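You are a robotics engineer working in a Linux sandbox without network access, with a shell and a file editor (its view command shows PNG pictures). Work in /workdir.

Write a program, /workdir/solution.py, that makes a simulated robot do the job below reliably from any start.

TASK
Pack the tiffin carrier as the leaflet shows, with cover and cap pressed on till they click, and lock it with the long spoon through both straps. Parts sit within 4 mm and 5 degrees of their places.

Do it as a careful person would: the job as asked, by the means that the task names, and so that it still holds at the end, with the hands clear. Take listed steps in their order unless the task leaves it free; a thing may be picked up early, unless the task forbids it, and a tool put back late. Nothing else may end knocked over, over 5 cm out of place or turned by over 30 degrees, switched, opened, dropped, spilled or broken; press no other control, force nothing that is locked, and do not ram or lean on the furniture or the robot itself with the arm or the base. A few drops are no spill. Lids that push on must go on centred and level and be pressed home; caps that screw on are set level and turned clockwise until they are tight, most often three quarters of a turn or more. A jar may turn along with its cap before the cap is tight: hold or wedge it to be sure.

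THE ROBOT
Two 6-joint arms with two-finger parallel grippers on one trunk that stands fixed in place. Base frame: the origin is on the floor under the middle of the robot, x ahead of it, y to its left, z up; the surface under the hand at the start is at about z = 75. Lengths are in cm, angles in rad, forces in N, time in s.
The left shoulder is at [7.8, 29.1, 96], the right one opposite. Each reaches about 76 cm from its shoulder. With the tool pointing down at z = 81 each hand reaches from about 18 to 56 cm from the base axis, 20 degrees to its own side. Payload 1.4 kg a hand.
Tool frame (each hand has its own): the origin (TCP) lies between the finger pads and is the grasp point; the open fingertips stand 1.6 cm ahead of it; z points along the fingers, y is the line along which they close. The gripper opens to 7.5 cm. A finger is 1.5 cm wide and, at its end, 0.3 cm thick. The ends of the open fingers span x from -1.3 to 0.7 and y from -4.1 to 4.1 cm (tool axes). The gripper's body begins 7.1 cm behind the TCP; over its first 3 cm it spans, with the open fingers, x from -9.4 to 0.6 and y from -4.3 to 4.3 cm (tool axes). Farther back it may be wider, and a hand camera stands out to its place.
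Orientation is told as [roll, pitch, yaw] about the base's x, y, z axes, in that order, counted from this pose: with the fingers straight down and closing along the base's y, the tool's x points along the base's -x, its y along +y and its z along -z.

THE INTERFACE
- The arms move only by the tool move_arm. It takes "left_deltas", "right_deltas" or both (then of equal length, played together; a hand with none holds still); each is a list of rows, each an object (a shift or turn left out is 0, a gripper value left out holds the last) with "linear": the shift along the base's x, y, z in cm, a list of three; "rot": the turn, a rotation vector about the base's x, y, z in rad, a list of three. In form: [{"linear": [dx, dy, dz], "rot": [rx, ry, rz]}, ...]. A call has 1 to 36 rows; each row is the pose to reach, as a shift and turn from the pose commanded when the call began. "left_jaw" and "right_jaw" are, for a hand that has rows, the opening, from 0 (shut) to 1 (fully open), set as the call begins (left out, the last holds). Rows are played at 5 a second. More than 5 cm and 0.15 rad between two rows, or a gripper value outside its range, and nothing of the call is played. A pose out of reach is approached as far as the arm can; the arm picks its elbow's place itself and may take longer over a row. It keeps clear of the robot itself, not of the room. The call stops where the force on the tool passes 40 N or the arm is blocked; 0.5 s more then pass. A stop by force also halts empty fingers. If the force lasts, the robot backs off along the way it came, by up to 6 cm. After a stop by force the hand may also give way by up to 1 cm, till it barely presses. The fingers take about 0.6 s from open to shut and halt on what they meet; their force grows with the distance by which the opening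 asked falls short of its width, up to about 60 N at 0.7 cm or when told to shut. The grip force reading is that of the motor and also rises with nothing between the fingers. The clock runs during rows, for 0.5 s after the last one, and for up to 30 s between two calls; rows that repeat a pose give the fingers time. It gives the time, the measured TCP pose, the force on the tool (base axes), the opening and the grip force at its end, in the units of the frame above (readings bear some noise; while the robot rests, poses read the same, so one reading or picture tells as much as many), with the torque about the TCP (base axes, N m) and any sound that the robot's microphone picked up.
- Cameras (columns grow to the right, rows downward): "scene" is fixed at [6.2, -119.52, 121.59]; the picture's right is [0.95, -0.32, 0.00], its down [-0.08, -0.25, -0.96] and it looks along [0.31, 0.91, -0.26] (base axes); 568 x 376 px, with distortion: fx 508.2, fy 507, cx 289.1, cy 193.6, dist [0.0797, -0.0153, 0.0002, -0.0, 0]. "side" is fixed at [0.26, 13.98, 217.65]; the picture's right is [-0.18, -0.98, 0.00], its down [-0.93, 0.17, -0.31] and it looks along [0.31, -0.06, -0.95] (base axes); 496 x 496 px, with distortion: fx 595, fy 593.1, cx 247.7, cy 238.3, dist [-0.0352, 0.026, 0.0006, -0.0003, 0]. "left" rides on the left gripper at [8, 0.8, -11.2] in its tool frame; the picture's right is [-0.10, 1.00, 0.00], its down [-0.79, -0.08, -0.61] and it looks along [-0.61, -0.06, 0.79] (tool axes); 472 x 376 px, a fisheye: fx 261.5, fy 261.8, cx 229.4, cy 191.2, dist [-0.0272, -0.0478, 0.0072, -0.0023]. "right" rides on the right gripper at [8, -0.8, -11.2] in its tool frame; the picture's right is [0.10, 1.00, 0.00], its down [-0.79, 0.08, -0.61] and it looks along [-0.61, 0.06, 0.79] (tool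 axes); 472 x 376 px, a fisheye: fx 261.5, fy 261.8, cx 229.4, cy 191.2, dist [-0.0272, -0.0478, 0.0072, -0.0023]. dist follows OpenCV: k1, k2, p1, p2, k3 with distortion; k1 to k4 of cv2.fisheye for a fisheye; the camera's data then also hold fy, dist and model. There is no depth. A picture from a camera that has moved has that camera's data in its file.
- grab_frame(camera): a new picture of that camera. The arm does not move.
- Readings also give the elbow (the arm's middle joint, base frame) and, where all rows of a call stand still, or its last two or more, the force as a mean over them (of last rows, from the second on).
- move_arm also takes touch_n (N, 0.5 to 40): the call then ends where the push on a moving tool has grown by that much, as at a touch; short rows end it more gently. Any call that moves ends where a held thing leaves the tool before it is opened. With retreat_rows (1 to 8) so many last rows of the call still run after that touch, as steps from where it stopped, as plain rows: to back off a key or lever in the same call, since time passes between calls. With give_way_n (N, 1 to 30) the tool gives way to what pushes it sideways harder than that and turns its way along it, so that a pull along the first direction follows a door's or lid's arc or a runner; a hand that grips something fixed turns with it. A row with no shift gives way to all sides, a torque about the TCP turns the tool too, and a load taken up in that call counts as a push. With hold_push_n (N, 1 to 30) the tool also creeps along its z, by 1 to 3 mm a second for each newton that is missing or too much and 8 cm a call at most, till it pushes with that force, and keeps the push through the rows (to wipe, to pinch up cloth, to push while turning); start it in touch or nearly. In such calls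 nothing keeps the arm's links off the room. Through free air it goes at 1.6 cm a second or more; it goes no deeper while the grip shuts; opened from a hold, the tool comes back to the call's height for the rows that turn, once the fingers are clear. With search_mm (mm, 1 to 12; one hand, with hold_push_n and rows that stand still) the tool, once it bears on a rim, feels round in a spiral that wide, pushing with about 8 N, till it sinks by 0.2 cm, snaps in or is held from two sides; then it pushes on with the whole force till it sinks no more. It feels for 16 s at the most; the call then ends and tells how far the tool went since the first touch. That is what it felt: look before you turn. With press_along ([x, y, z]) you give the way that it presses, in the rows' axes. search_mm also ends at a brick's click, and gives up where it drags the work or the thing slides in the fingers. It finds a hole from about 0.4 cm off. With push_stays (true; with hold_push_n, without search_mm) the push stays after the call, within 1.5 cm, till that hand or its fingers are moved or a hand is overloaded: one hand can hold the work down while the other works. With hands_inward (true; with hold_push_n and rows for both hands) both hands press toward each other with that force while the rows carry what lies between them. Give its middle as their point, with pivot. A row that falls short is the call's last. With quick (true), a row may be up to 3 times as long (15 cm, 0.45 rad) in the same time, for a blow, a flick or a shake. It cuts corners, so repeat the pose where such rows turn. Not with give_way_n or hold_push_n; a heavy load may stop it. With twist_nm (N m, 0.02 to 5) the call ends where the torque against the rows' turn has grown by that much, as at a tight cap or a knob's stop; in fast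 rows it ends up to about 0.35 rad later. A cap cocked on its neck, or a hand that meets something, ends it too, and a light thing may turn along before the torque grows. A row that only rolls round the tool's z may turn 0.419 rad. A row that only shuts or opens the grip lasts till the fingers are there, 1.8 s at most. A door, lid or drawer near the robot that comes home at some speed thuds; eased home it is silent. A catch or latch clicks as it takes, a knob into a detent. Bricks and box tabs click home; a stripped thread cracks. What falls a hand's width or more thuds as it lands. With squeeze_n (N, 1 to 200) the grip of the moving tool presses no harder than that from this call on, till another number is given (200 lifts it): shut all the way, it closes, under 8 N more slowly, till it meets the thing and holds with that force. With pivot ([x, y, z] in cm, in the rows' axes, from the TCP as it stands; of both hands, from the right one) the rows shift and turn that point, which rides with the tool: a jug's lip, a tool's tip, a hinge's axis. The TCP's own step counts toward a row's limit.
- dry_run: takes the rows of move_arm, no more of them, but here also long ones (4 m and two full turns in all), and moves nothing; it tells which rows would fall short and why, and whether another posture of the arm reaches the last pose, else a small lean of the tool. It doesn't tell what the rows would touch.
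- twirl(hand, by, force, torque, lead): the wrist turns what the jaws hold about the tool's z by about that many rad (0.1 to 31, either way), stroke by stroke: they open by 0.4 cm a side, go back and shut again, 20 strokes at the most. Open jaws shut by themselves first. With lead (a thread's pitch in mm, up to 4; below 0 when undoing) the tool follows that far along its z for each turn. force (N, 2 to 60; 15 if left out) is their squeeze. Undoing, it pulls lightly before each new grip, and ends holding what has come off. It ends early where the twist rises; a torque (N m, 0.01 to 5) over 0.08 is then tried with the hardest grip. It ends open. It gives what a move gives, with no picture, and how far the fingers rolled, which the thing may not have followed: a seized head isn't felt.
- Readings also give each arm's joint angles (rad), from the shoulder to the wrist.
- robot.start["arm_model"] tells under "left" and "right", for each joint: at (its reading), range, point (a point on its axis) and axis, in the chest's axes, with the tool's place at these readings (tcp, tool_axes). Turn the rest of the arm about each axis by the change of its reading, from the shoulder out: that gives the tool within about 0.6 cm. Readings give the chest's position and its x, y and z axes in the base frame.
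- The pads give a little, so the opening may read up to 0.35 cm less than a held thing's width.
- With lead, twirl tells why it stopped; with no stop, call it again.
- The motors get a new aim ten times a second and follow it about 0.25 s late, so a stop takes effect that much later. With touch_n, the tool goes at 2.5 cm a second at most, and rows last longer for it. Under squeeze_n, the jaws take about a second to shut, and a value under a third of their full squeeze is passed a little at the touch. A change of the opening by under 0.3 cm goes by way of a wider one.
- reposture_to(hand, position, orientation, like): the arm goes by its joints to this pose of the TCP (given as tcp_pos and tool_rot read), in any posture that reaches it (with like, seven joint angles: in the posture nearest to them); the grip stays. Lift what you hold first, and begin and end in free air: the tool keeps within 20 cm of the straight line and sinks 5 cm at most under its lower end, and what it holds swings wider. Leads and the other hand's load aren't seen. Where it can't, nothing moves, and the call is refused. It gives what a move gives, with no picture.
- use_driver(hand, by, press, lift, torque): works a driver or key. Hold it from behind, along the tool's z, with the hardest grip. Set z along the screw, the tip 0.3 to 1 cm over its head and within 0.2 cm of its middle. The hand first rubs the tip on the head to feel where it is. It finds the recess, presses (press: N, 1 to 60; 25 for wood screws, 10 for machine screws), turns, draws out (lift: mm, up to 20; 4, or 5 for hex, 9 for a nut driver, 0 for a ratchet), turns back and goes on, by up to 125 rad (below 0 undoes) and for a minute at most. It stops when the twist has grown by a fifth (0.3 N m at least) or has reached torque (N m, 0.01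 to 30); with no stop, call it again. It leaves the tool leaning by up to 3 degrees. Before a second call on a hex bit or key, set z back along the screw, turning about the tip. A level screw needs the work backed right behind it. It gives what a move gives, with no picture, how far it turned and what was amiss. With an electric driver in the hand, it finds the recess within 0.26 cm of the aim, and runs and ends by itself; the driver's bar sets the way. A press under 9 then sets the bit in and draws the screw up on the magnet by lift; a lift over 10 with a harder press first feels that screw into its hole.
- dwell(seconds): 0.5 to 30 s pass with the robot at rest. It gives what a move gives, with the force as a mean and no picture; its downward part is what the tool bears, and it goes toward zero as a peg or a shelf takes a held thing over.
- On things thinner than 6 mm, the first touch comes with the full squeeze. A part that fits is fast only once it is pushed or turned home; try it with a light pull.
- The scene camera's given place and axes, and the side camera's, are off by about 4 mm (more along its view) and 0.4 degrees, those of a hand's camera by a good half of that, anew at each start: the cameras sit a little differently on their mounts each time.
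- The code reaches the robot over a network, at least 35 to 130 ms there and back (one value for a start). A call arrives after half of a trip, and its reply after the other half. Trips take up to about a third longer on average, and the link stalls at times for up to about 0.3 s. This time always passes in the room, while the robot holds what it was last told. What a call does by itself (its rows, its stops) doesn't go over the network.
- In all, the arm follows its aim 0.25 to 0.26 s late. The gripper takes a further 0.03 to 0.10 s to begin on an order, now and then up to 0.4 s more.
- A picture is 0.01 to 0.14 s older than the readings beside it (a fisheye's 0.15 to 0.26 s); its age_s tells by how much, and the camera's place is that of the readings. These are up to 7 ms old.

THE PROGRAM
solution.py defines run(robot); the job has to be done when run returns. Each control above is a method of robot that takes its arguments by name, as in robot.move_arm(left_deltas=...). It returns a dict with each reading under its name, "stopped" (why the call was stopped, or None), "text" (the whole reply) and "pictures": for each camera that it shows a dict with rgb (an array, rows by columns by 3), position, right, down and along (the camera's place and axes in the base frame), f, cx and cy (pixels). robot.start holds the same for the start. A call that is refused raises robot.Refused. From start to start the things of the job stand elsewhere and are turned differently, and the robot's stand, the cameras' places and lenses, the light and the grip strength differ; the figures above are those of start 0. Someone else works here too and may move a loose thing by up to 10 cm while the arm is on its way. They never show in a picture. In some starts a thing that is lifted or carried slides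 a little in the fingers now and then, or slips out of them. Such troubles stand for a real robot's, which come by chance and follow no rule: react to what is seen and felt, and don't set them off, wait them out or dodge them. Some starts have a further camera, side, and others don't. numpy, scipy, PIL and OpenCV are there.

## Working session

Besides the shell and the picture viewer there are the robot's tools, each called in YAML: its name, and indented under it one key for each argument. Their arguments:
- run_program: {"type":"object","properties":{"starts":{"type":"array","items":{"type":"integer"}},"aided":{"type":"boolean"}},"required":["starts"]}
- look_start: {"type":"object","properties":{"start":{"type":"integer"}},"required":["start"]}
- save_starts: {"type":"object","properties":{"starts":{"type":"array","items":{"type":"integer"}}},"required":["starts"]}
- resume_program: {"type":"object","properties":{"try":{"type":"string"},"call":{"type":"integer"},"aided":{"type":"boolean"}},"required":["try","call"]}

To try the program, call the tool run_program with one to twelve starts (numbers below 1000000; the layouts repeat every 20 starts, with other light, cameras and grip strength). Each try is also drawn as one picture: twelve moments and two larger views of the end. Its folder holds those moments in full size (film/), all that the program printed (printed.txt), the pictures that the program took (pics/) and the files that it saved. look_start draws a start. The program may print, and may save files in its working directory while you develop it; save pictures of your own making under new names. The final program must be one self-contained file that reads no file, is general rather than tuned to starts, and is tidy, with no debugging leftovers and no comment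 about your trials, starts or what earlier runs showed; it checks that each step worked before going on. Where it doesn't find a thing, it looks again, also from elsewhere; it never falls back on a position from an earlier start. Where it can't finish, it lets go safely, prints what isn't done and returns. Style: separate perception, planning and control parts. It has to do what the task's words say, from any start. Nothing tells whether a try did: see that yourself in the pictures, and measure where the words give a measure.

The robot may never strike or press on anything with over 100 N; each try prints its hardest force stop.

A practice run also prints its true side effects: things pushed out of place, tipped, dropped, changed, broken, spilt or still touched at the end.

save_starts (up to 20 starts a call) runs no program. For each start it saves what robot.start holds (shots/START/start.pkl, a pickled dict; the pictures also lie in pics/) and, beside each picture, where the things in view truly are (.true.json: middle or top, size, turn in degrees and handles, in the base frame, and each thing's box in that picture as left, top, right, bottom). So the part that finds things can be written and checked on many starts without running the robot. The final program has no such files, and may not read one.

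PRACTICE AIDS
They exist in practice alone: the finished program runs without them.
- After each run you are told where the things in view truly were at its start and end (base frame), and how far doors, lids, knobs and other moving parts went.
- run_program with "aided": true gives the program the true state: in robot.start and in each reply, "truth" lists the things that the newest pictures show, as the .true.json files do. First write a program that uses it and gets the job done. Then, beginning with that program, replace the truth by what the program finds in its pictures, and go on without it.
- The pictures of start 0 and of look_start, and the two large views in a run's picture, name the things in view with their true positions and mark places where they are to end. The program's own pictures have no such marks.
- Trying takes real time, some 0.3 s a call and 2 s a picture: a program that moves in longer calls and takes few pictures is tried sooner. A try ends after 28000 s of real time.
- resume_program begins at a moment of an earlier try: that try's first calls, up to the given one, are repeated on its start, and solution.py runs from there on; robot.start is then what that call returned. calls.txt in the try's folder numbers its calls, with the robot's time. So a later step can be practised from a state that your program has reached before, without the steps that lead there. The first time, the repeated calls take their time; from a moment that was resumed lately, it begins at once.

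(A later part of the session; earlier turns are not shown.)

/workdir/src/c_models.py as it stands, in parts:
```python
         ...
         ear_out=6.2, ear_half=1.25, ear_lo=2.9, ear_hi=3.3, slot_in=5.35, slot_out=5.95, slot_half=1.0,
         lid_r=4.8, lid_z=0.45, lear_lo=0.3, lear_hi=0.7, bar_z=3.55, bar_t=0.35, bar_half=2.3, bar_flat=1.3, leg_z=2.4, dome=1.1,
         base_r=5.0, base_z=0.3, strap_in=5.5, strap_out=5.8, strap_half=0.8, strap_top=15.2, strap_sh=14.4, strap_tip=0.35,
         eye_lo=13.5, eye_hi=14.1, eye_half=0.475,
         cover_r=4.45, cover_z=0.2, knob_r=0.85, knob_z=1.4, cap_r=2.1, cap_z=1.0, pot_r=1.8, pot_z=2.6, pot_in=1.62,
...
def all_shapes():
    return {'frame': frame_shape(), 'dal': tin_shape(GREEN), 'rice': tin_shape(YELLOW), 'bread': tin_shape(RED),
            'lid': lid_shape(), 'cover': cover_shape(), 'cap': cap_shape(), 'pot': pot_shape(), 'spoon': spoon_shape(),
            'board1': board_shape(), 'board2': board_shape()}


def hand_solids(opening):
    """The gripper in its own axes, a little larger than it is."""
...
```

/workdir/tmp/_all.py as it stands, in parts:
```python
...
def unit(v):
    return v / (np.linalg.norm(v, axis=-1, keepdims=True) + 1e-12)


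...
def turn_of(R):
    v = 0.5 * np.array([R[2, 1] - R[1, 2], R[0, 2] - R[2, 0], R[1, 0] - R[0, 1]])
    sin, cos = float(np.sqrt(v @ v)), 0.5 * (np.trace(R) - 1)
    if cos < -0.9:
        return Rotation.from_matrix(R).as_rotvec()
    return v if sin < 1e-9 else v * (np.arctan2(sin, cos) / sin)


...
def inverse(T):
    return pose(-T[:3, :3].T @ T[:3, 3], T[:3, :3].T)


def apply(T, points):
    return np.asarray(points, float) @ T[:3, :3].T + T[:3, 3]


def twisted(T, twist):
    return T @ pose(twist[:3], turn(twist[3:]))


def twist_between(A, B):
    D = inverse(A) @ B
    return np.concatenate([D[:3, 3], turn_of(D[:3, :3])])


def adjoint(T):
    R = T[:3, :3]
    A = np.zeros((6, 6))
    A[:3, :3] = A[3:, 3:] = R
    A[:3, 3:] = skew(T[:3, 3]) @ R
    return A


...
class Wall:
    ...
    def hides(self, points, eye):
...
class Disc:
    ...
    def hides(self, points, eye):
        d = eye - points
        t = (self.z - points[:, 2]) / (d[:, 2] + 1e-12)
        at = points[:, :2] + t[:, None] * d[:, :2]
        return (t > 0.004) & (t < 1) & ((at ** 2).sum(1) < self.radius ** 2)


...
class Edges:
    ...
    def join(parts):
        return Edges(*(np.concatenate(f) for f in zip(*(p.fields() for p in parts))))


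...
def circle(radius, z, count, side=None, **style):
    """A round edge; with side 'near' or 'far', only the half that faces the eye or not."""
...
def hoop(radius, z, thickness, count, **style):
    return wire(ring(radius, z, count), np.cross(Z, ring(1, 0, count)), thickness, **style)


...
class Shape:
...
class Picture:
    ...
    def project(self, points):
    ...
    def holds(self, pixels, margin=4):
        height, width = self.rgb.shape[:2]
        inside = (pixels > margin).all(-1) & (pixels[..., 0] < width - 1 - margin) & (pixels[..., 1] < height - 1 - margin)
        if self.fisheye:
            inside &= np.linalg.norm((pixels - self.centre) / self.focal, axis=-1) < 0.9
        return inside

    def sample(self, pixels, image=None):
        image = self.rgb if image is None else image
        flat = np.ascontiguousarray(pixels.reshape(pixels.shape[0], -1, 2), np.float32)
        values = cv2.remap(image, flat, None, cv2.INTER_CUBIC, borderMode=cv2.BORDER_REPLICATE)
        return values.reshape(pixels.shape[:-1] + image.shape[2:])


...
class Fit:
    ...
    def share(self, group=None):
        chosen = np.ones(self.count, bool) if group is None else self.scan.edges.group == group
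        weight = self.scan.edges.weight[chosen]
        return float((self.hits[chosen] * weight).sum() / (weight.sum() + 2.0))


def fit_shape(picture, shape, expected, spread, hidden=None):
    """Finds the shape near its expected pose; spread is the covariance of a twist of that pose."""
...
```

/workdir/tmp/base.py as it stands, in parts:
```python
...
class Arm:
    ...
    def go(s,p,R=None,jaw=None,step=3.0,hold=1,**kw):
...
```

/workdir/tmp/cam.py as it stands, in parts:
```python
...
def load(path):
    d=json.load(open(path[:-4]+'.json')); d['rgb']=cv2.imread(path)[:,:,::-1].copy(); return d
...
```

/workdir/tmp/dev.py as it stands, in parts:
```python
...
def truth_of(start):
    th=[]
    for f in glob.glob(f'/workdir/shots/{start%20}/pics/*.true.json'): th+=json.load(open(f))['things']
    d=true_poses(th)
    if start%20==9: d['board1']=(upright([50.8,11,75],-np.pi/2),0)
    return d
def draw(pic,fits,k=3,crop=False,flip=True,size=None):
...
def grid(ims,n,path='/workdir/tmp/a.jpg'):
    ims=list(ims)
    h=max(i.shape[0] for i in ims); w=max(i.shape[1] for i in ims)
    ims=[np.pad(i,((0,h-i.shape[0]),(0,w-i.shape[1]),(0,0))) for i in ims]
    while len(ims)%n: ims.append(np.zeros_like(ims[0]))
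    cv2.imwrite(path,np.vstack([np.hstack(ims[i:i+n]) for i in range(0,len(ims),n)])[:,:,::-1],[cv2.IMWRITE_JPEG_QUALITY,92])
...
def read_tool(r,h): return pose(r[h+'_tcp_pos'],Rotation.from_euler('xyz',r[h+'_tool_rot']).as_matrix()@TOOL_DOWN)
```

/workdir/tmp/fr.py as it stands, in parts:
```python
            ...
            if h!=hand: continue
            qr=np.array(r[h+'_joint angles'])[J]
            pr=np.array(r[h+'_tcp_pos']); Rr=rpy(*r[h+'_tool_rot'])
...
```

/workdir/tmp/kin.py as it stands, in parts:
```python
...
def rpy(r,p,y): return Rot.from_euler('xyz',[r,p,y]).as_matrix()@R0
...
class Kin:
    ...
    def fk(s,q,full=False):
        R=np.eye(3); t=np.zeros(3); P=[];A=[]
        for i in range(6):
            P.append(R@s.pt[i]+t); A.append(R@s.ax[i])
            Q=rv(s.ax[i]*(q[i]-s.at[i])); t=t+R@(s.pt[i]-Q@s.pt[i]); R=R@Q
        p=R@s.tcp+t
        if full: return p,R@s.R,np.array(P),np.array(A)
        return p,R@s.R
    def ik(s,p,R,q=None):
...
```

View /workdir/tmp/frame.jpg

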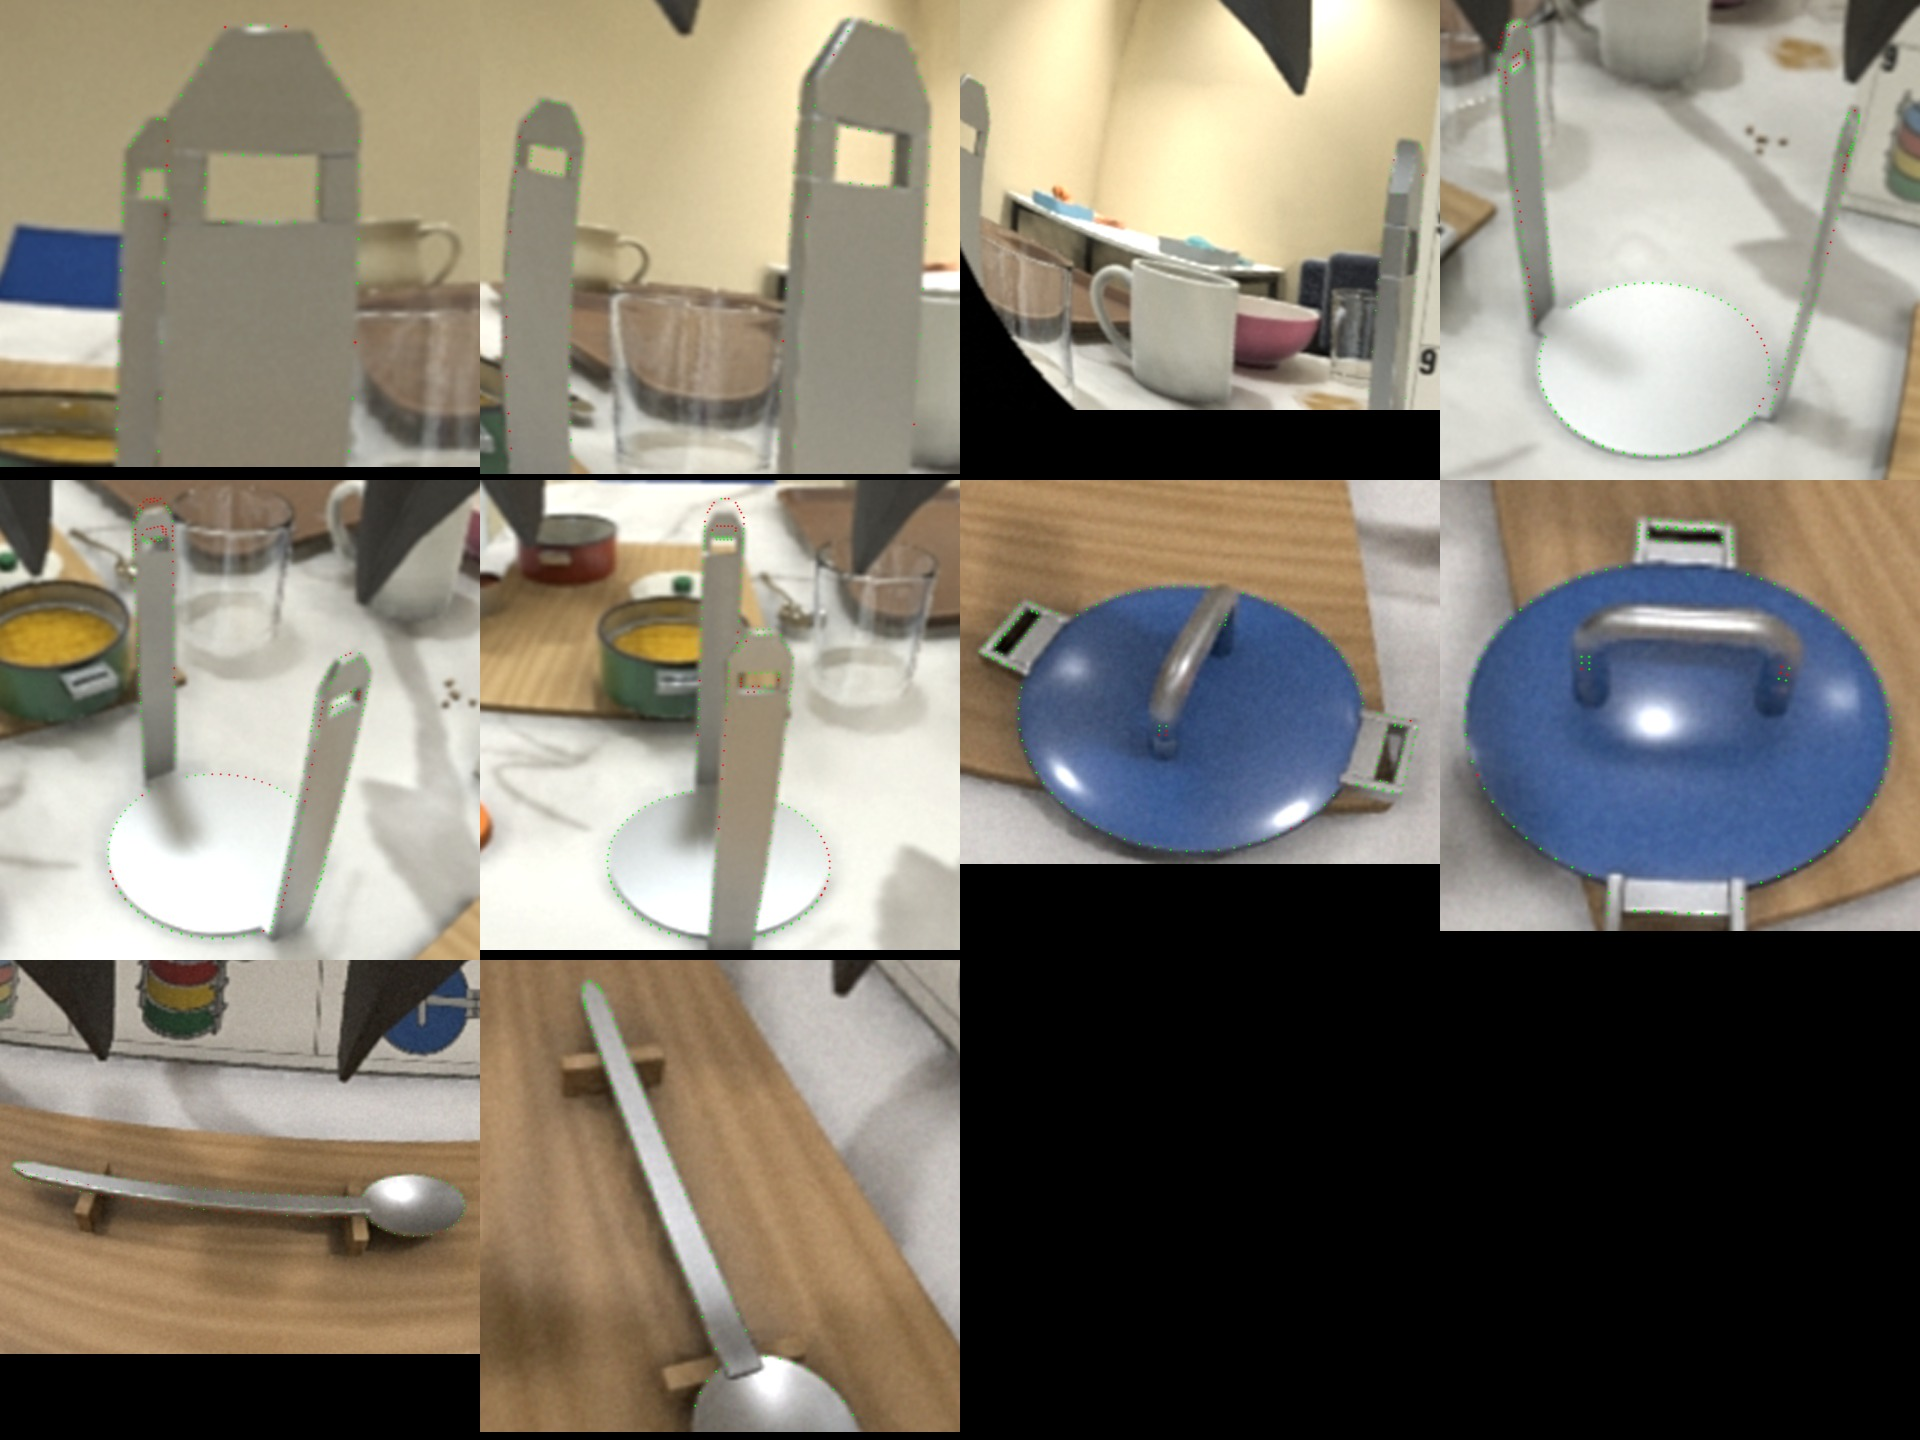

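```bash
cd /workdir/tmp; sed -i "s/eye_half=0.475/eye_half=0.5/; s/bar_z=3.55, bar_t=0.35, bar_half=2.3/bar_z=3.55, bar_t=0.32, bar_half=2.1/" ../src/c_models.py; cat > t3.py <<'E'
from dev import *
S=all_shapes()
def hider(tool,opening,cam,others):
    hs=hand_solids(opening)
    def f(pc):
        w=apply(cam,pc); h=np.zeros(len(w),bool); Ti=inverse(tool); pt=apply(Ti,w); e=apply(Ti,cam[:3,3])
        for s in hs: h|=s.hides(pt,e)
        for sh,T in others:
            Ti=inverse(T); h|=sh.hides(apply(Ti,w),apply(Ti,cam[:3,3]))
        return h
    return f
def locate(pic,tool,tr,C,P):
    """sequential camera EKF; C camera pose, P cov of twist"""
    mount=inverse(pic.given)@tool; out={}
    order=sorted(tr,key=lambda n:(n not in('board1','board2','dal','rice','bread','lid'),n=='frame',np.linalg.norm(tr[n][0][:3,3]-C[:3,3])+10*(n[:5]=='board')))
    for rep in range(2):
      if rep: P=P+np.diag([.15,.15,.15,.005,.005,.005])**2
      for n in order:
        T,tilt=tr[n]
        if tilt: continue
        M=inverse(C)@T
        if not pic.holds(pic.project(M[:3,3]),-30) and n[:5]!='board': continue
        H=-adjoint(inverse(M)); Q=np.diag([.06,.06,.05,.002,.002,.008])**2
        sp=H@P@H.T+Q
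        f=fit_shape(pic,S[n],M,sp,hider(C@mount,7.5,C,[(S[m],tr[m][0]) for m in tr if m!=n and m[:5]!='board']))
        if f is None or f.share()<0.5 or f.count<25: continue
        Li=f.information; z=twist_between(M,f.relative)
        g=(Li+np.linalg.inv(sp))@z
        W=np.linalg.inv(np.eye(6)+Li@sp)
        C=twisted(C,P@H.T@W@g); P=P-P@H.T@W@Li@H@P
        if rep: out[n]=f
    return C,P,out
if __name__=='__main__':
  for st in map(int,sys.argv[1:]):
    S0,log,moves=pickle.load(open(f'/workdir/runs/007_start{st}/log.pkl','rb')); tr=truth_of(st); res=[]; ims=[]
    for h,d,mi in log:
        pic=Picture(h,d); tool=read_tool(moves[mi][3],h); A=adjoint(inverse(pic.given)@tool)
        P=A@np.diag([.4,.4,.4,.035,.035,.035])**2@A.T
        C,P,out=locate(pic,tool,tr,pic.given,P)
        tt=C@inverse(pic.given)@tool; e=np.r_[tt[:3,3]-tool[:3,3],np.degrees(turn_of(tt[:3,:3]@tool[:3,:3].T))]
        if st==0: print(h[0],e,' '.join('%s%.0f'%(n[:3],10*f.share()) for n,f in out.items()))
        res.append((h,mi,pic.given,tool,C,P,{n:(f.relative,f.information,f.share(),f.count) for n,f in out.items()}))
        ims.append(draw(pic,out.values(),2))
    pickle.dump(res,open(f'/workdir/tmp/cal{st}.pkl','wb')); grid(ims[1::9],2,f'/workdir/tmp/cal{st}.jpg')
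E
export OMP_NUM_THREADS=1 OPENBLAS_NUM_THREADS=1; (python3 t3.py 0 &  python3 t3.py 5 9; wait)
```

```text
l [-0.3  -0.23  0.58 -0.49 -2.81 -0.55] dal9 ric9 boa9 lid9 boa9 cov9 spo9 fra9
l [ 0.07 -0.08  0.38 -0.39 -3.78 -0.77] dal9 boa10 ric8 boa10 cap9 cov8 spo9 fra9
l [-0.21  0.56  0.48  0.83 -3.19 -1.  ] bre9 dal8 boa10 ric8 lid9 boa9 cap9 pot9 cov8 spo8 fra9
l [-0.08  0.67  0.38  1.37 -3.51 -0.76] bre9 dal8 boa10 ric8 boa10 cap10 cov8 spo9 fra9
l [-0.43 -0.41  0.24 -1.22 -2.43 -0.88] dal8 ric9 lid9 boa10 boa9 cov10 cap9 spo9 pot9 fra9
l [-0.51 -0.53  0.2  -1.02 -2.43 -1.2 ] dal8 ric9 lid9 boa10 boa9 cov10 cap10 spo9 pot10 fra8
l [-0.41 -0.43  0.29 -1.22 -2.44 -0.77] dal8 ric9 lid9 boa10 boa9 cov10 cap10 spo9 pot9 fra8
l [ 0.04 -0.09  0.18 -0.54 -3.26 -1.11] dal9 bre8 boa10 ric9 lid9 boa7 cap9 pot9 cov8 fra9
l [ 0.09  0.37  0.38  0.72 -3.55 -0.84] dal7 boa9 ric8 lid9 boa9 cov8 spo8 fra9
l [ 0.18  0.07  0.28 -0.55 -3.24 -1.31] bre7 dal9 boa10 ric8 lid9 cap9 pot9 cov7 fra9
l [-0.5  -0.24  0.54 -0.66 -2.55 -0.86] dal9 bre8 boa9 cap10 pot10 fra9
l [-0.1  -0.02  0.4  -0.08 -3.46 -0.83] dal9 boa9 ric7 boa9 cov8 spo7 fra8
l [ 0.02  0.13  0.38  0.04 -3.41 -0.53] dal9 boa9 ric8 boa9 cov8 spo8 fra9
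l [-0.06 -0.01  0.46 -0.28 -3.45 -0.86] dal9 boa9 ric8 boa10 cov8 spo8 fra8
l [ 0.07  0.35  0.47  0.98 -3.6  -0.73] dal8 boa10 ric8 boa9 cap9 cov8 spo8 fra9
l [-0.3   0.05  0.3  -0.9  -2.8  -0.92] dal8 ric8 bre8 boa8 boa9 cov10 spo9 fra9
l [-0.18 -0.43  0.32 -0.98 -2.57 -0.7 ] ric9 boa9 lid9 boa9 cov10 spo9 fra9
l [-0.04  0.11  0.45  0.54 -3.88 -0.79] bre9 dal8 boa9 pot10 cap9 spo9 fra8
r [-0.44  0.14  0.43  1.   -1.82 -0.4 ] ric9 lid9 boa9 spo9 fra9
r [ 0.1  -0.24  0.52 -0.29 -1.53 -0.39] ric9 boa9 dal7 bre6 boa9 spo10 cov9 fra8
r [-0.06 -0.35  0.51 -0.37 -1.61 -0.43] lid9 ric9 boa9 dal7 bre6 boa10 spo9 cov9 cap9 pot9 fra9
r [ 0.06 -0.15  0.7   0.24 -1.62 -0.83] dal8 bre7 boa9 cov10 cap9 pot9 fra8
r [-0.32  0.04  0.45  0.54 -2.1  -0.25] ric9 lid10 boa9 boa10 cov10 spo9 fra8
r [-0.32  0.01  0.46  0.41 -2.15 -0.23] ric9 lid9 boa9 boa9 cov10 spo10 fra8
r [-0.17 -0.13  0.37  0.4  -1.98 -0.69] ric9 lid9 boa9 boa10 cov10 spo9 fra8
r [-0.25 -0.13  0.55  0.53 -1.32 -0.89] dal8 bre7 boa10 cov10 cap10 pot9 fra8
r [-0.75 -0.03  0.72  0.72 -2.45  0.64] lid9 boa9 spo9
r [-0.2  -0.23  0.48  0.35 -2.15 -0.86] ric10 boa10 dal8 boa10 cov10 spo9 cap10 pot10 fra9
r [ 0.03 -0.26  0.43 -0.4  -1.65 -0.42] ric8 boa9 dal6 boa9 spo10 cov8 cap9 pot9 fra9
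r [-0.18 -0.11  0.61  0.78 -1.81 -0.58] boa9 dal8 bre7 boa9 spo10 cov10 cap9 fra9
r [-0.07 -0.17  0.7   0.33 -2.08 -0.83] boa9 dal8 bre7 boa10 spo9 cov10 cap9 fra9
r [-0.19  0.07  0.55  0.25 -1.63 -0.55] boa9 dal8 bre6 boa10 cov10 spo9 cap9 fra8
r [-0.52  0.19  0.46  0.72 -2.   -0.61] ric9 lid9 boa9 spo9 fra8
r [-0.52  0.37  0.52  0.62 -2.45 -0.19] ric9 lid9 boa9 spo9 fra9
r [ 0.   -0.27  0.57 -0.6  -1.7  -0.5 ] lid9 ric9 boa9 dal7 bre6 boa9 spo9 cov8 fra9
r [-0.05 -0.07  0.45  0.36 -2.2  -0.7 ] ric9 boa9 dal6 boa9 spo10 cov9 fra8
```

View /workdir/tmp/cal0.jpg

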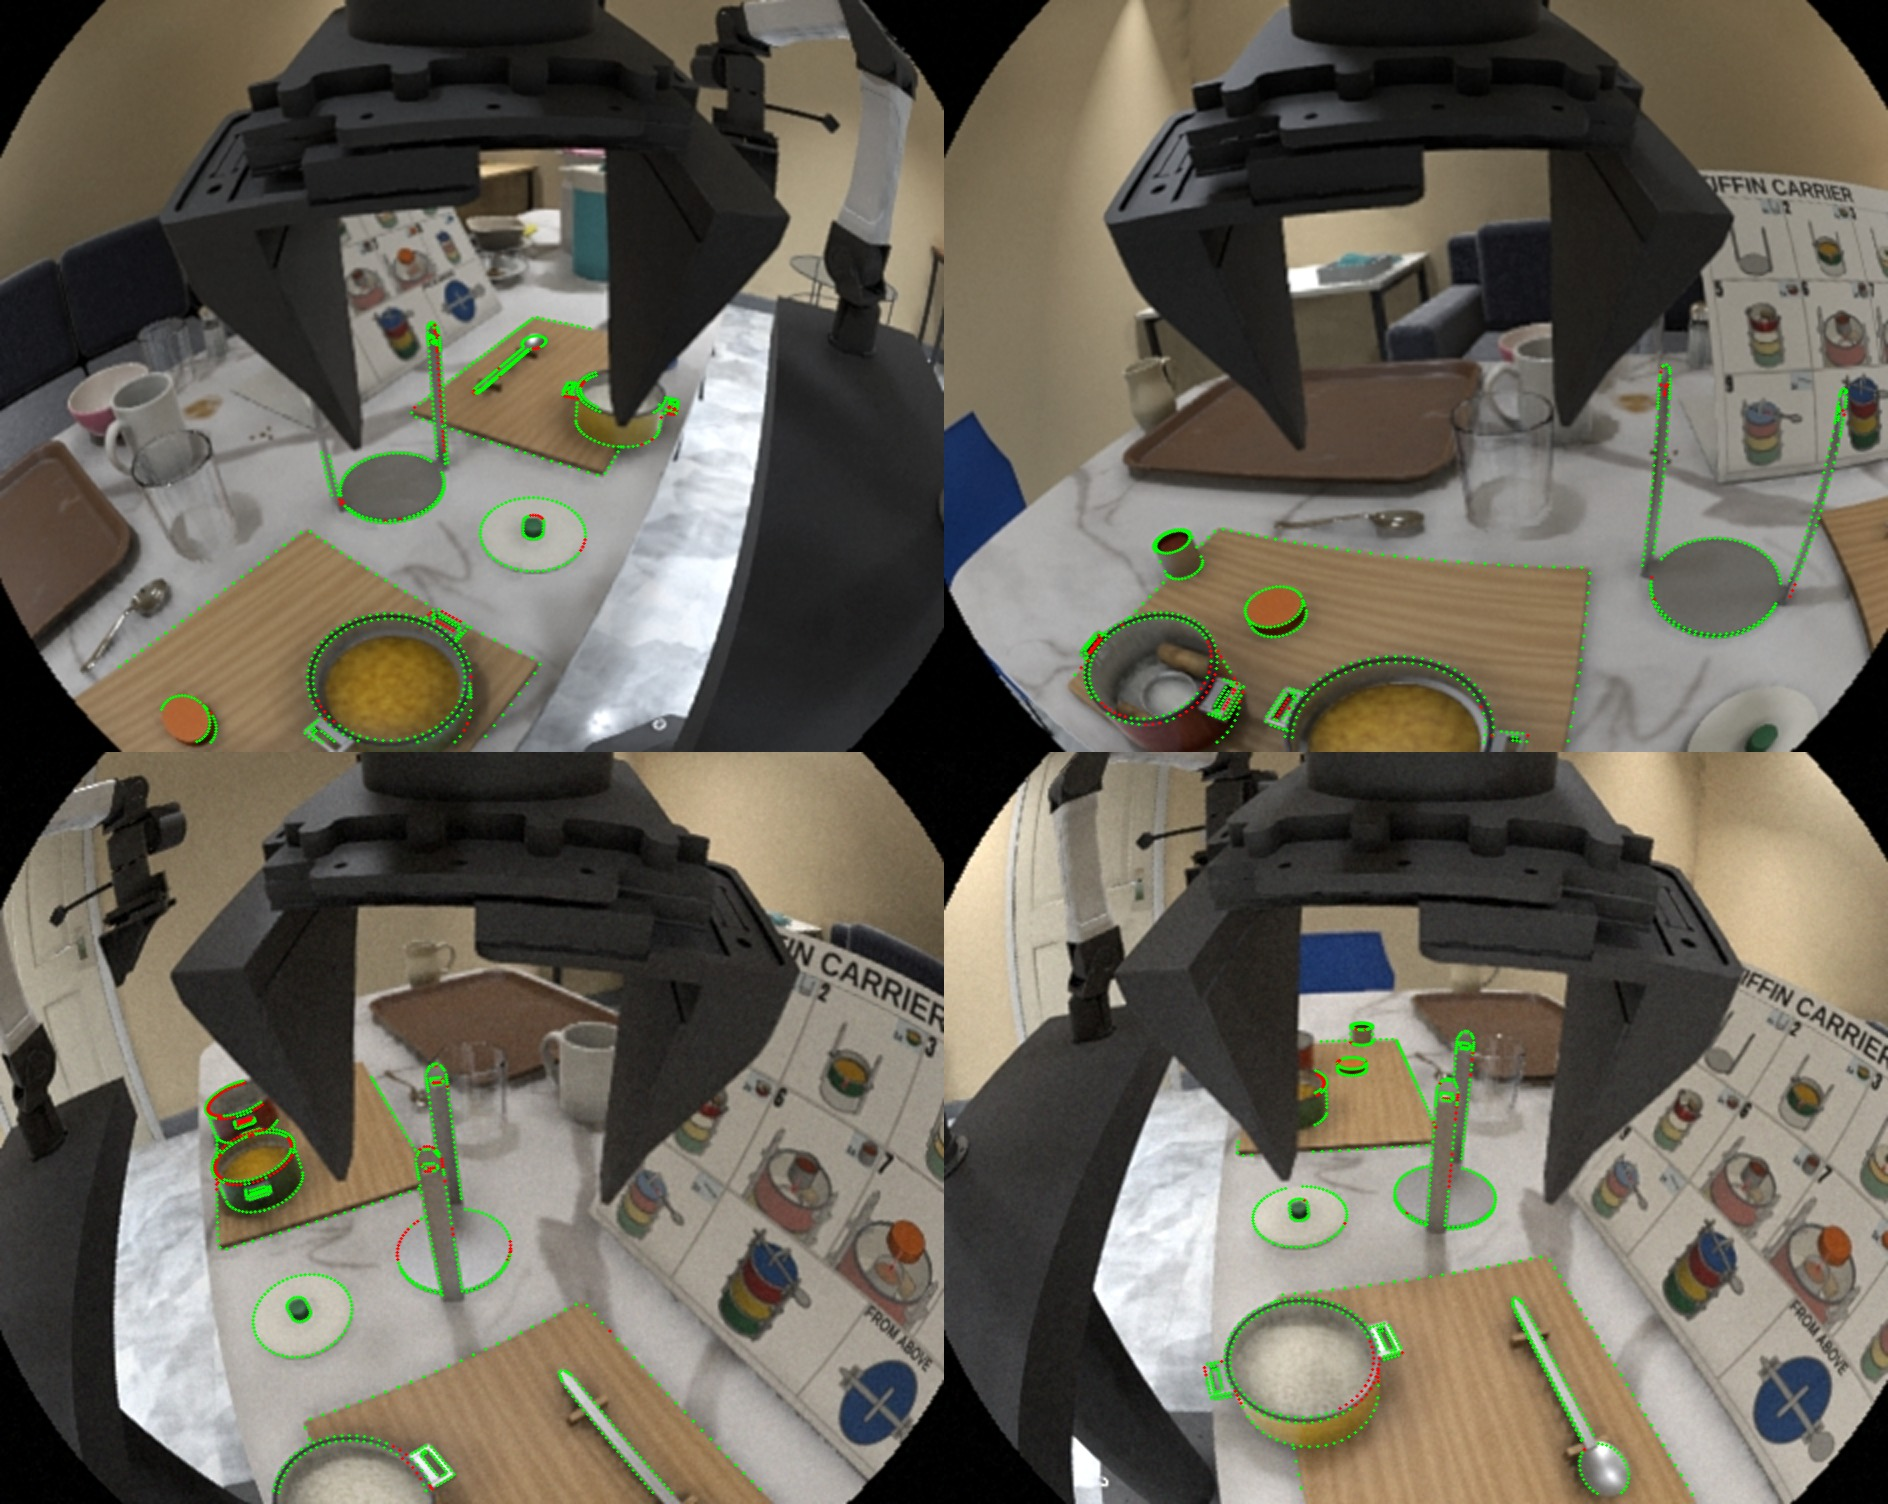

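```bash
cd /workdir/tmp; cat > t4.py <<'E'
from dev import *
from kin import Kin,J
def grav(K,q):
    p,R,P,A=K.fk(q,True)
    # rough masses: upper arm, forearm, wrist1, wrist2, gripper
    coms=[(1,(P[1]+P[2])/2,1.5),(2,(P[2]+P[3])/2,1.0),(3,(P[3]+P[4])/2,0.45),(4,(P[4]+P[5])/2,0.4),(5,p+R@[-4.2,0,-9.5],0.7)]
    return np.array([sum(A[j]@np.cross(c-P[j],[0,0,-9.81*m])/100 for k,c,m in coms if k>=j) for j in range(6)])
def rows(st):
    S0,log,moves=pickle.load(open(f'/workdir/runs/007_start{st}/log.pkl','rb')); res=pickle.load(open(f'cal{st}.pkl','rb')); out=[]
    for h,mi,given,tool,C,P,fits in res:
        K=Kin(S0,h); r=moves[mi][3]; q=K.ik(tool[:3,3],tool[:3,:3],np.array(r[h+'_joint angles'])[J])[0]
        qc=K.ik(moves[mi][1],moves[mi][2],q)[0]
        p,R,Pp,A=K.fk(q,True); Rc=given[:3,:3]
        Jc=np.vstack([(np.cross(A,given[:3,3]-Pp)@Rc).T,(A@Rc).T])
        out.append(dict(h=h,q=q,lag=qc-q,Jc=Jc,e=twist_between(given,C),tau=grav(K,q),fits=fits,given=given,C=C,tool=tool))
    return out
def solve(st,h,D,feat,prior,nuis=(0.02,0.0007),verbose=True):
    tr=truth_of(st); names=sorted({n for d in D for n in d['fits']}); m=len(prior); n=m+6*len(names)+6*len(D)
    Hs=np.diag(np.r_[1/np.array(prior)**2,np.tile(1/np.array([.04,.04,.04,.002,.002,.006])**2,len(names)),np.tile(1/np.repeat(nuis,3)**2,len(D))]); g=np.zeros(n); c=0; R=[]
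    for k,d in enumerate(D):
        F=feat(d)
        for nm,(rel,Li,sh,cnt) in d['fits'].items():
            M=inverse(d['C'])@tr[nm][0]; z=twist_between(M,rel); Ad=-adjoint(inverse(M))
            fl=np.diag([.03,.03,.04,.004,.004,.004])**2; W=np.linalg.solve(np.eye(6)+Li@fl,Li)
            H=np.zeros((6,n)); H[:,:m]=Ad@F; i=m+6*names.index(nm); H[:,i:i+6]=np.eye(6); i=m+6*len(names)+6*k; H[:,i:i+6]=Ad
            z=z+Ad@d['e']; R.append((H,z,W))
    w=np.ones(len(R))
    for it in range(5):
        Hh=Hs+sum(a*H.T@W@H for a,(H,z,W) in zip(w,R)); x=np.linalg.solve(Hh,sum(a*H.T@W@z for a,(H,z,W) in zip(w,R)))
        chi=np.array([(z-H@x)@W@(z-H@x) for H,z,W in R]); w=1/(1+chi/12)
    nu=x[m+6*len(names):].reshape(-1,6)
    return x[:m],np.sqrt(np.diag(np.linalg.inv(Hh)))[:m],(12*np.log1p(chi/12)).sum()+x@Hs@x,nu,dict(zip(names,x[m:m+6*len(names)].reshape(-1,6)))
if __name__=='__main__':
  np.set_printoptions(precision=1)
  for st in (0,5,9):
    A=rows(st)
    for h in ('left','right'):
        D=[d for d in A if d['h']==h]; print(st,h, 'tau',np.mean([d['tau'] for d in D],0),np.std([d['tau'] for d in D],0))
        base=[.04]*6+[.25]*3+[.005]*3
        for name,ft,pr in (('off',lambda d:np.hstack([d['Jc'],np.eye(6)]),base),
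            ('tau',lambda d:np.hstack([d['Jc'],np.eye(6),d['Jc']*d['tau']]),base+[.02]*6),
            ('lag',lambda d:np.hstack([d['Jc'],np.eye(6),d['Jc']*np.tanh(d['lag']/0.004)]),base+[.01]*6),
            ('both',lambda d:np.hstack([d['Jc'],np.eye(6),d['Jc']*d['tau'],d['Jc']*np.tanh(d['lag']/0.004)]),base+[.02]*6+[.01]*6)):
            x,sd,c,nu,ob=solve(st,h,D,ft,pr,(0.05,0.002))
            print('  ',name,int(c),'nu',nu.std(0)*[10,10,10,1e3,1e3,1e3],*((x[:6]*1e3,x[6:9]*10,x[9:12]*1e3,x[12:18]*1e3,x[18:]*1e3) if name in('both','off') else ()))
E
python3 t4.py
```

```text
0 left tau [ 0.   6.8  5.4  0.4  0.1 -0. ] [0.  2.1 0.2 0.2 0.1 0. ]
   off 748 nu [0.8 0.7 0.9 2.9 1.8 2.5] [  5.  -21.2  31.4 -51.6   0.8 -13.7] [-1.   0.8 -5.4] [-4.   5.5  4.6] [] []
   tau 615 nu [0.7 0.4 0.7 1.4 2.  2.4]
   lag 699 nu [0.9 0.6 0.9 2.4 1.9 1.9]
   both 593 nu [0.7 0.4 0.7 1.2 2.  1.9] [  6.4 -45.   46.6 -54.4   2.9 -12. ] [-0.9  0.2 -5.2] [-5.4  3.7  3.2] [ 0.   2.8 -2.5 10.4  6.5 -0.9] [-1.8 -0.4 -1.1 -1.4 -1.2 -1.8]
0 right tau [ 0.   7.3  5.5  0.5 -0.  -0. ] [0.  1.6 0.2 0.2 0.1 0. ]
   off 382 nu [0.4 0.5 0.5 2.4 2.7 1.6] [  9.  -18.5  19.8 -28.4  13.4  13.5] [-2.6  1.1 -4.5] [-0.5 -1.1  1.3] [] []
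   tau 341 nu [0.4 0.4 0.4 1.9 2.8 1.8]
   lag 341 nu [0.4 0.5 0.5 2.  1.5 1.4]
   both 294 nu [0.4 0.3 0.3 1.5 1.6 1.4] [  9.7 -37.3  32.4 -29.4  13.4  13.3] [-2.5  0.2 -3.1] [-4.  -1.9  0.5] [ 0.   2.2 -2.5 13.3 17.7  0.8] [-2.6 -1.8 -0.4  0.2 -1.6 -0.9]
5 left tau [ 0.   7.5  5.4  0.4 -0.   0. ] [0.  1.9 0.2 0.2 0.1 0. ]
   off 653 nu [0.8 0.6 0.6 4.1 4.6 2.8] [ 2.2 10.1 10.8 -1.1 24.2 -4.4] [0.8 1.  1.1] [-4.9  0.1 -0. ] [] []
   tau 583 nu [0.8 0.5 0.5 3.4 4.4 2.4]
   lag 539 nu [0.7 0.5 0.4 3.7 3.4 3. ]
   both 468 nu [0.6 0.4 0.4 2.7 3.3 2.6] [  3.2  -4.  -49.8  11.1  23.4  -4.7] [ 0.7 -2.1  4.2] [-5.8  1.8  1.2] [ 0.   1.7  8.6  8.  15.2  1.5] [-4.9 -3.2 -1.1  0.6 -0.4 -1.8]
5 right tau [ 0.   7.5  5.4  0.3 -0.   0. ] [0.  1.8 0.1 0.2 0.1 0. ]
   off 466 nu [0.3 0.4 0.5 3.1 3.3 3. ] [  1.1   3.9  -2.   -5.7   2.8 -26.8] [-1.1  0.5 -1.4] [-9.3  2.   1.8] [] []
   tau 424 nu [0.3 0.4 0.5 2.9 3.  2.7]
   lag 416 nu [0.3 0.3 0.5 2.9 2.4 2.7]
   both 389 nu [0.3 0.3 0.5 2.8 2.1 2.5] [  1.9  -6.9 -38.7   1.6   3.4 -26.3] [-1.3 -1.3  0.6] [-11.1   1.3   1.4] [ 0.   1.2  5.4  7.5 21.7  0.1] [-2.3  0.  -0.7 -1.5 -1.3 -2.2]
9 left tau [ 0.   6.1  5.6  0.5  0.  -0. ] [0.  2.2 0.2 0.2 0.1 0. ]
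   off 359 nu [0.4 0.3 0.5 2.2 2.6 2.9] [  9.4  10.4 -13.1   1.6  25.9 -23.8] [-0.4 -0.8 -1.7] [-4.5  1.7  2.1] [] []
   tau 337 nu [0.3 0.3 0.5 1.6 2.5 2.9]
   lag 323 nu [0.2 0.3 0.5 2.2 2.1 2.5]
   both 304 nu [0.2 0.2 0.5 1.6 2.  2.6] [  7.4   3.5 -60.8   5.6  23.7 -25.5] [-0.9 -1.3 -0.6] [-4.8  3.2  3.6] [ 0.   0.7  8.3 -1.2  8.6  0.4] [-3.7 -0.3 -0.6  0.  -1.  -1.8]
9 right tau [ 0.   6.9  5.5  0.4  0.  -0. ] [0.  1.5 0.3 0.3 0.1 0. ]
   off 456 nu [0.6 0.5 0.5 2.5 3.5 1.8] [ 20.2   5.8  -2.9  10.4  46.9 -52.9] [ 0.9  2.1 -0.1] [-3.6 -1.  -2. ] [] []
   tau 419 nu [0.6 0.4 0.4 1.9 3.2 1.9]
   lag 376 nu [0.6 0.4 0.3 2.1 1.9 1.9]
   both 347 nu [0.5 0.3 0.3 1.1 1.8 1.8] [ 20.4   6.7 -33.9  19.2  46.5 -53.4] [ 1.  -0.   1.7] [-4.6 -1.6 -2.6] [ 0.   0.1  3.3  8.6 -0.2 -1.2] [-3.9 -1.6 -0.3  0.2 -1.1 -1.5]
```

```bash
cd /workdir; cat > solution.py <<'E'
import sys; sys.path.insert(0,'/workdir/tmp')
from base import *
def run(robot):
    A=Arm(robot,'right'); L=Arm(robot,'left')
    log=[]
    def at(H,name,p,pitch,yaw):
        H.go(p,rpy(0,pitch,yaw))
        g=robot.grab_frame(camera=H.hand); log.append((name,p,H.hand,g['pictures'][H.hand],{k:v for k,v in H.last.items() if k!='pictures'}))
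    L.go([38,24,95],rpy(0,-1.0,-0.2))
    at(L,'dal',[36,19,84.5],-1.25,-0.2)
    at(L,'dal',[37,17.5,84],-1.35,-0.1)
    at(L,'dal',[33.5,17,84],-0.5,-0.2)
    L.go([35,24,95],rpy(0,-1.0,-0.2))
    at(L,'bread',[35,36.5,85],-1.3,0)
    at(L,'bread',[33,36.5,84],-0.3,0)
    L.go([36,36,95],rpy(0,-1.0,0))
    A.go([38,-22,95],rpy(0,-1.0,0))
    at(A,'rice',[35,-16,84.5],-1.3,0.4)
    A.go([38,-30,90],rpy(0,-1.0,0))
    at(A,'lid',[36,-30,84],-1.45,0)
    at(A,'lid',[35,-35,84],-1.45,-0.3)
    at(A,'lid',[35,-32,83],-0.4,-0.3)
    A.go([40,-28,90],rpy(0,-0.6,0))
    A.go([53,-26,88],rpy(0,-1.0,0))
    at(A,'spoon',[54,-26,84],-1.2,0)
    at(A,'spoon',[49,-27,80.5],-0.5,0)
    at(A,'spoon',[49,-16,81],-0.3,0)
    pickle.dump(log,open('log.pkl','wb'))
E
```

```text
(no output)
```

run_program:
  starts: [20]

```text
start 20: the program ran to its end; ended at 30 s after 26 calls; force stops 0; side effects: none; picture: runs/008_start20/film.png
truly, at the start (base frame, cm): carrier frame middle [47.6, 3.5, 82.6], turned -116.0 degrees; dal tin middle [33.0, 21.8, 77.8], turned -93.0 degrees; rice tin middle [32.0, -16.4, 77.8], turned -171.0 degrees; bread tin middle [32.5, 36.6, 77.8], turned 92.0 degrees; pickle pot middle [45.6, 44.7, 77.1], turned 26.0 degrees; carrier lid middle [33.6, -33.9, 77.8], turned 72.0 degrees; locking spoon middle [48.0, -21.5, 76.9], turned -90.0 degrees; dal cover middle [33.1, 2.6, 75.7], turned 23.0 degrees; pot cap middle [42.5, 33.5, 76.3], turned -20.0 degrees; first tiffin board middle [39.2, 29.4, 75.4], turned -93.0 degrees; tumbler middle [58.0, 19.5, 79.6], turned -90.0 degrees; teaspoon middle [54.5, 33.0, 75.7], turned -84.0 degrees; second tiffin board middle [42.0, -23.5, 76.0], turned -90.0 degrees; mug middle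 [71.5, 17.5, 79.7], turned 110.0 degrees
truly, at the end (base frame, cm): carrier frame middle [47.6, 3.5, 82.6], turned -116.0 degrees; dal tin middle [33.0, 21.8, 77.8], turned -93.0 degrees; rice tin middle [32.0, -16.4, 77.8], turned -171.0 degrees; bread tin middle [32.5, 36.6, 77.8], turned 92.0 degrees; pickle pot middle [45.6, 44.7, 77.1], turned 26.0 degrees; carrier lid middle [41.4, -29.9, 77.8], turned 71.0 degrees; locking spoon middle [48.0, -21.5, 76.9], turned -90.0 degrees; dal cover middle [33.1, 2.6, 75.7], turned 23.0 degrees; pot cap middle [42.5, 33.5, 76.3], turned -20.0 degrees; second tiffin board middle [42.0, -23.5, 76.0], turned -90.0 degrees; leaflet middle [69.7, -20.2, 88.3], turned -90.0 degrees; first tiffin board middle [39.2, 29.4, 75.4], turned -93.0 degrees; teaspoon middle [54.5, 33.0, 75.7], turned -84.0 degrees; tumbler middle [58.0, 19.5, 79.6], turned -90.0 degrees; toothpick holder middle [32.8, -46.1, 76.4], turned -46.0 degrees; holder cap middle [30.4, -48.4, 76.4], turned -49.0 degrees
left [38. 24. 95.] err [-0.07 -0.04  0.03] [-0.22  0.68  0.22] F [0.4, -0.8, 1.0] open 7.49 2.6 {}
left [36.  19.  84.5] err [ 0.02 -0.06  0.04] [ 0.4   0.03 -0.29] F [0.1, -0.6, 1.6] open 7.49 4.3 {}
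UNREACH [37.  17.5 84. ] 4.585466040781095
left [33.5 17.  84. ] err [-0.15  0.04  0.02] [ 0.28 -0.12 -0.47] F [-1.7, 0.3, 0.2] open 7.49 7.0 {}
left [35. 24. 95.] err [ 0.08 -0.27  0.17] [0.05 0.22 0.17] F [0.5, 0.6, -0.2] open 7.49 9.1 {}
UNREACH [35.  36.5 85. ] 2.5585439566880823
left [33.  36.5 84. ] err [-0.17 -0.49 -0.02] [-0.44 -0.4  -0.02] F [-0.6, -0.5, 0.0] open 7.49 11.6 {}
left [36. 36. 95.] err [ 0.   -0.11 -0.02] [ 0.44  0.46 -0.13] F [1.1, 0.4, 0.5] open 7.49 13.8 {}
right [ 38. -22.  95.] err [0.01 0.03 0.1 ] [ 0.    0.63 -0.29] F [0.2, 0.7, 0.7] open 7.49 16.4 {}
UNREACH [ 35.  -16.   84.5] 2.1727444771398208
right [ 38. -30.  90.] err [0.1  0.15 0.39] [ 0.09  0.11 -0.37] F [1.1, -0.3, -0.7] open 7.49 18.3 {}
UNREACH [ 36. -30.  84.] 20.42624800072091
UNREACH [ 35. -35.  84.] 20.434264906239736
right [ 35. -32.  83.] err [-0.14  0.17  0.02] [-0.02 -0.41  0.73] F [-1.1, 0.3, 0.3] open 7.49 20.7 {}
right [ 40. -28.  90.] err [-0.2  -0.29 -0.57] [-0.09  0.63 -0.87] F [0.5, -0.6, -0.6] open 7.49 22.5 {}
right [ 53. -26.  88.] err [-0.42 -0.27 -0.01] [ 0.44  0.51 -0.13] F [-0.9, -0.1, 0.3] open 7.49 24.4 {}
right [ 54. -26.  84.] err [ 0.18 -0.08  0.36] [ 0.66 -0.13 -0.18] F [0.0, 0.2, 0.9] open 7.49 25.7 {}
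right [ 49.  -27.   80.5] err [-0.02  0.1   0.29] [-0.35 -0.75  0.21] F [-1.7, 1.4, 0.0] open 7.49 27.9 {}
right [ 49. -16.  81.] err [ 0.09 -0.09  0.37] [ 0.38 -0.63  0.24] F [-1.5, -0.6, -1.2] open 7.49 29.8 {}
```

```bash
cd /workdir/tmp; cat > t5.py <<'E'
from dev import *
S=all_shapes(); tr=truth_of(0)
log=pickle.load(open(glob.glob('/workdir/runs/*_start20/log.pkl')[0],'rb'))
def rect(pic,M,o,u,v,ur,vr,s=70,step=0.5):
    a,b=np.meshgrid(np.arange(ur[0],ur[1],1/s),np.arange(vr[1],vr[0],-1/s))
    P=np.array(o)+a[...,None]*u+b[...,None]*v
    im=np.clip(pic.sample(pic.project(apply(M,P)),pic.raw)*1.3,0,255).astype(np.uint8)
    for x in np.arange(np.ceil(ur[0]/step)*step,ur[1],step):
        for y in np.arange(np.ceil(vr[0]/step)*step,vr[1],step):
            cv2.circle(im,(int((x-ur[0])*s),int((vr[1]-y)*s)),1,(255,0,255) if x%1==0 and y%1==0 else (0,255,255),-1)
        if x%1==0: cv2.putText(im,'%d'%x,(int((x-ur[0])*s)-4,im.shape[0]-3),0,0.45,(255,255,0),1)
    for y in np.arange(np.ceil(vr[0]),vr[1]): cv2.putText(im,'%d'%y,(1,int((vr[1]-y)*s)+4),0,0.45,(255,255,0),1)
    return im
if __name__=='__main__':
  ims=[];Ms=[]
  for k,(n,t,h,d,r) in enumerate(log):
    pic=Picture(h,d); M=inverse(pic.given)@tr[n][0]
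    f=fit_shape(pic,S[n],M,np.diag(np.array([.6,.6,.5,.03,.03,.03])**2)); Ms.append(f.relative if f else M)
    if f: print(k,n,'eye',inverse(f.relative)[:3,3],twist_between(M,f.relative)*[1,1,1,57,57,57],'%.2f'%f.share())
    ims.append(draw(pic,[f],4,True,size=620) if f else draw(pic,[],1))
  pickle.dump(Ms,open('Ms.pkl','wb'))
  grid(ims,3)
E
python3 t5.py
```

```text
0 dal eye [  0.07 -10.26   5.14] [ 0.01  0.27 -0.74 -2.34 -0.36 -0.33] 0.78
1 dal eye [  0.11 -10.35   5.17] [-0.05  0.37 -0.76 -2.23 -0.37 -0.27] 0.80
2 dal eye [  2.35 -12.05  13.91] [-0.41 -0.19 -0.17 -2.61 -0.15  1.06] 0.77
4 bread eye [ 0.76 11.14 16.17] [-0.27  0.24 -0.12  2.4   0.45  0.76] 0.73
8 lid eye [ 1.58 10.65 14.14] [ 0.11  0.77 -0.08  0.94 -2.04 -1.87] 0.18
9 spoon eye [ 5.37 -6.95  3.68] [ 0.05 -0.18 -0.02 -1.19 -1.86 -1.03] 0.89
10 spoon eye [  5.64 -11.46  10.  ] [ 0.36  0.14 -0.14  1.08 -0.13  0.61] 0.79
11 spoon eye [ -3.89 -11.19  12.7 ] [ 0.35  0.53 -0.37 -2.7  -3.26 -1.79] 0.77
```

View /workdir/tmp/a.jpg

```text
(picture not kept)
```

```bash
cd /workdir/tmp; cat > t6.py <<'E'
from t5 import *
import t5
G.update(rim_t=0.14,rim_r=4.66,rim_z=3.87)
def rimonly(c): return Shape([hoop(G['rim_r'], G['rim_z'], G['rim_t'], 96, colour=DARK)],[])
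l5=pickle.load(open('/workdir/runs/005_start0/log.pkl','rb'))
def get(L,k,n,T=None,rim=True):
    pic=Picture('x',L[k][3]); M=inverse(pic.given)@(tr[n][0] if T is None else T)
    f=fit_shape(pic,S[n],M,np.diag(np.array([.6,.6,.5,.03,.03,.03])**2))
    if rim and n in('dal','rice','bread'): f=fit_shape(pic,rimonly(0),f.relative,np.diag(np.array([.2,.2,.2,.03,.03,.001])**2))
    print(n,k,inverse(f.relative)[:3,3])
    return pic,f.relative
ims=[]
pic,M=get(log,0,'dal'); ims.append(rect(pic,M,[0,-1.25,0],X,Z,(3.5,6.8),(1.6,4.5),110))
for L,k,n,s in ((l5,16,'dal',-1),(l5,17,'dal',-1),(l5,18,'dal',1),(l5,18,'dal',-1),(l5,2,'rice',-1),(l5,21,'bread',-1),(log,4,'bread',1)):
    pic,M=get(L,k,n); ims.append(rect(pic,M,[0,0,3.3],s*X,s*Y,(3.7,6.8),(-1.6,1.6),110))
for k,s in ((3,1),(4,-1),(5,-1)):
    pic,M=get(l5,k,'lid'); ims.append(rect(pic,M,[0,0,0.7],s*X,s*Y,(3.7,6.8),(-1.6,1.6),110))
pic,M=get(l5,5,'lid'); ims.append(rect(pic,M,[0,0,0],Y,Z,(-3,3),(-1,4.5),60))
pic,M=get(l5,18,'dal'); e=inverse(M)[:3,3]; u=unit(np.cross(Z,e)); ims.append(rect(pic,M,[0,0,0],u,Z,(2,5.5),(-0.5,4.5),70))
ims.append(rect(pic,M,[0,0,0],np.cross(u,Z),Z,(2,5.5),(-0.5,4.5),70)*0)
for L,k in ((l5,16),(l5,17),(l5,18),(log,2)):
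    pic,M=get(L,k,'dal'); e=inverse(M)[:3,3]; w=unit(e*[1,1,0]); ims.append(rect(pic,M,[0,0,2.2],-w,np.cross(Z,-w),(-4.9,4.9),(-4.9,4.9),36,1))
ims.pop(13)
grid(ims,5)
E
python3 t6.py
```

```text
dal 0 [  0.1  -10.1    5.08]
dal 16 [-0.06 -2.11 21.83]
dal 17 [  1.13 -12.    17.42]
dal 18 [10.45 -6.99 17.65]
dal 18 [10.45 -6.99 17.65]
rice 2 [ 6.03  9.51 17.72]
bread 21 [-9.18  7.71 17.34]
bread 4 [ 0.65 11.28 16.08]
lid 3 [-1.32  2.91 20.08]
lid 4 [-3.99 10.69 16.44]
lid 5 [-11.33   0.9   16.83]
lid 5 [-11.33   0.9   16.83]
dal 18 [10.45 -6.99 17.65]
dal 16 [-0.06 -2.11 21.83]
dal 17 [  1.13 -12.    17.42]
dal 18 [10.45 -6.99 17.65]
dal 2 [  2.31 -12.16  13.81]
```

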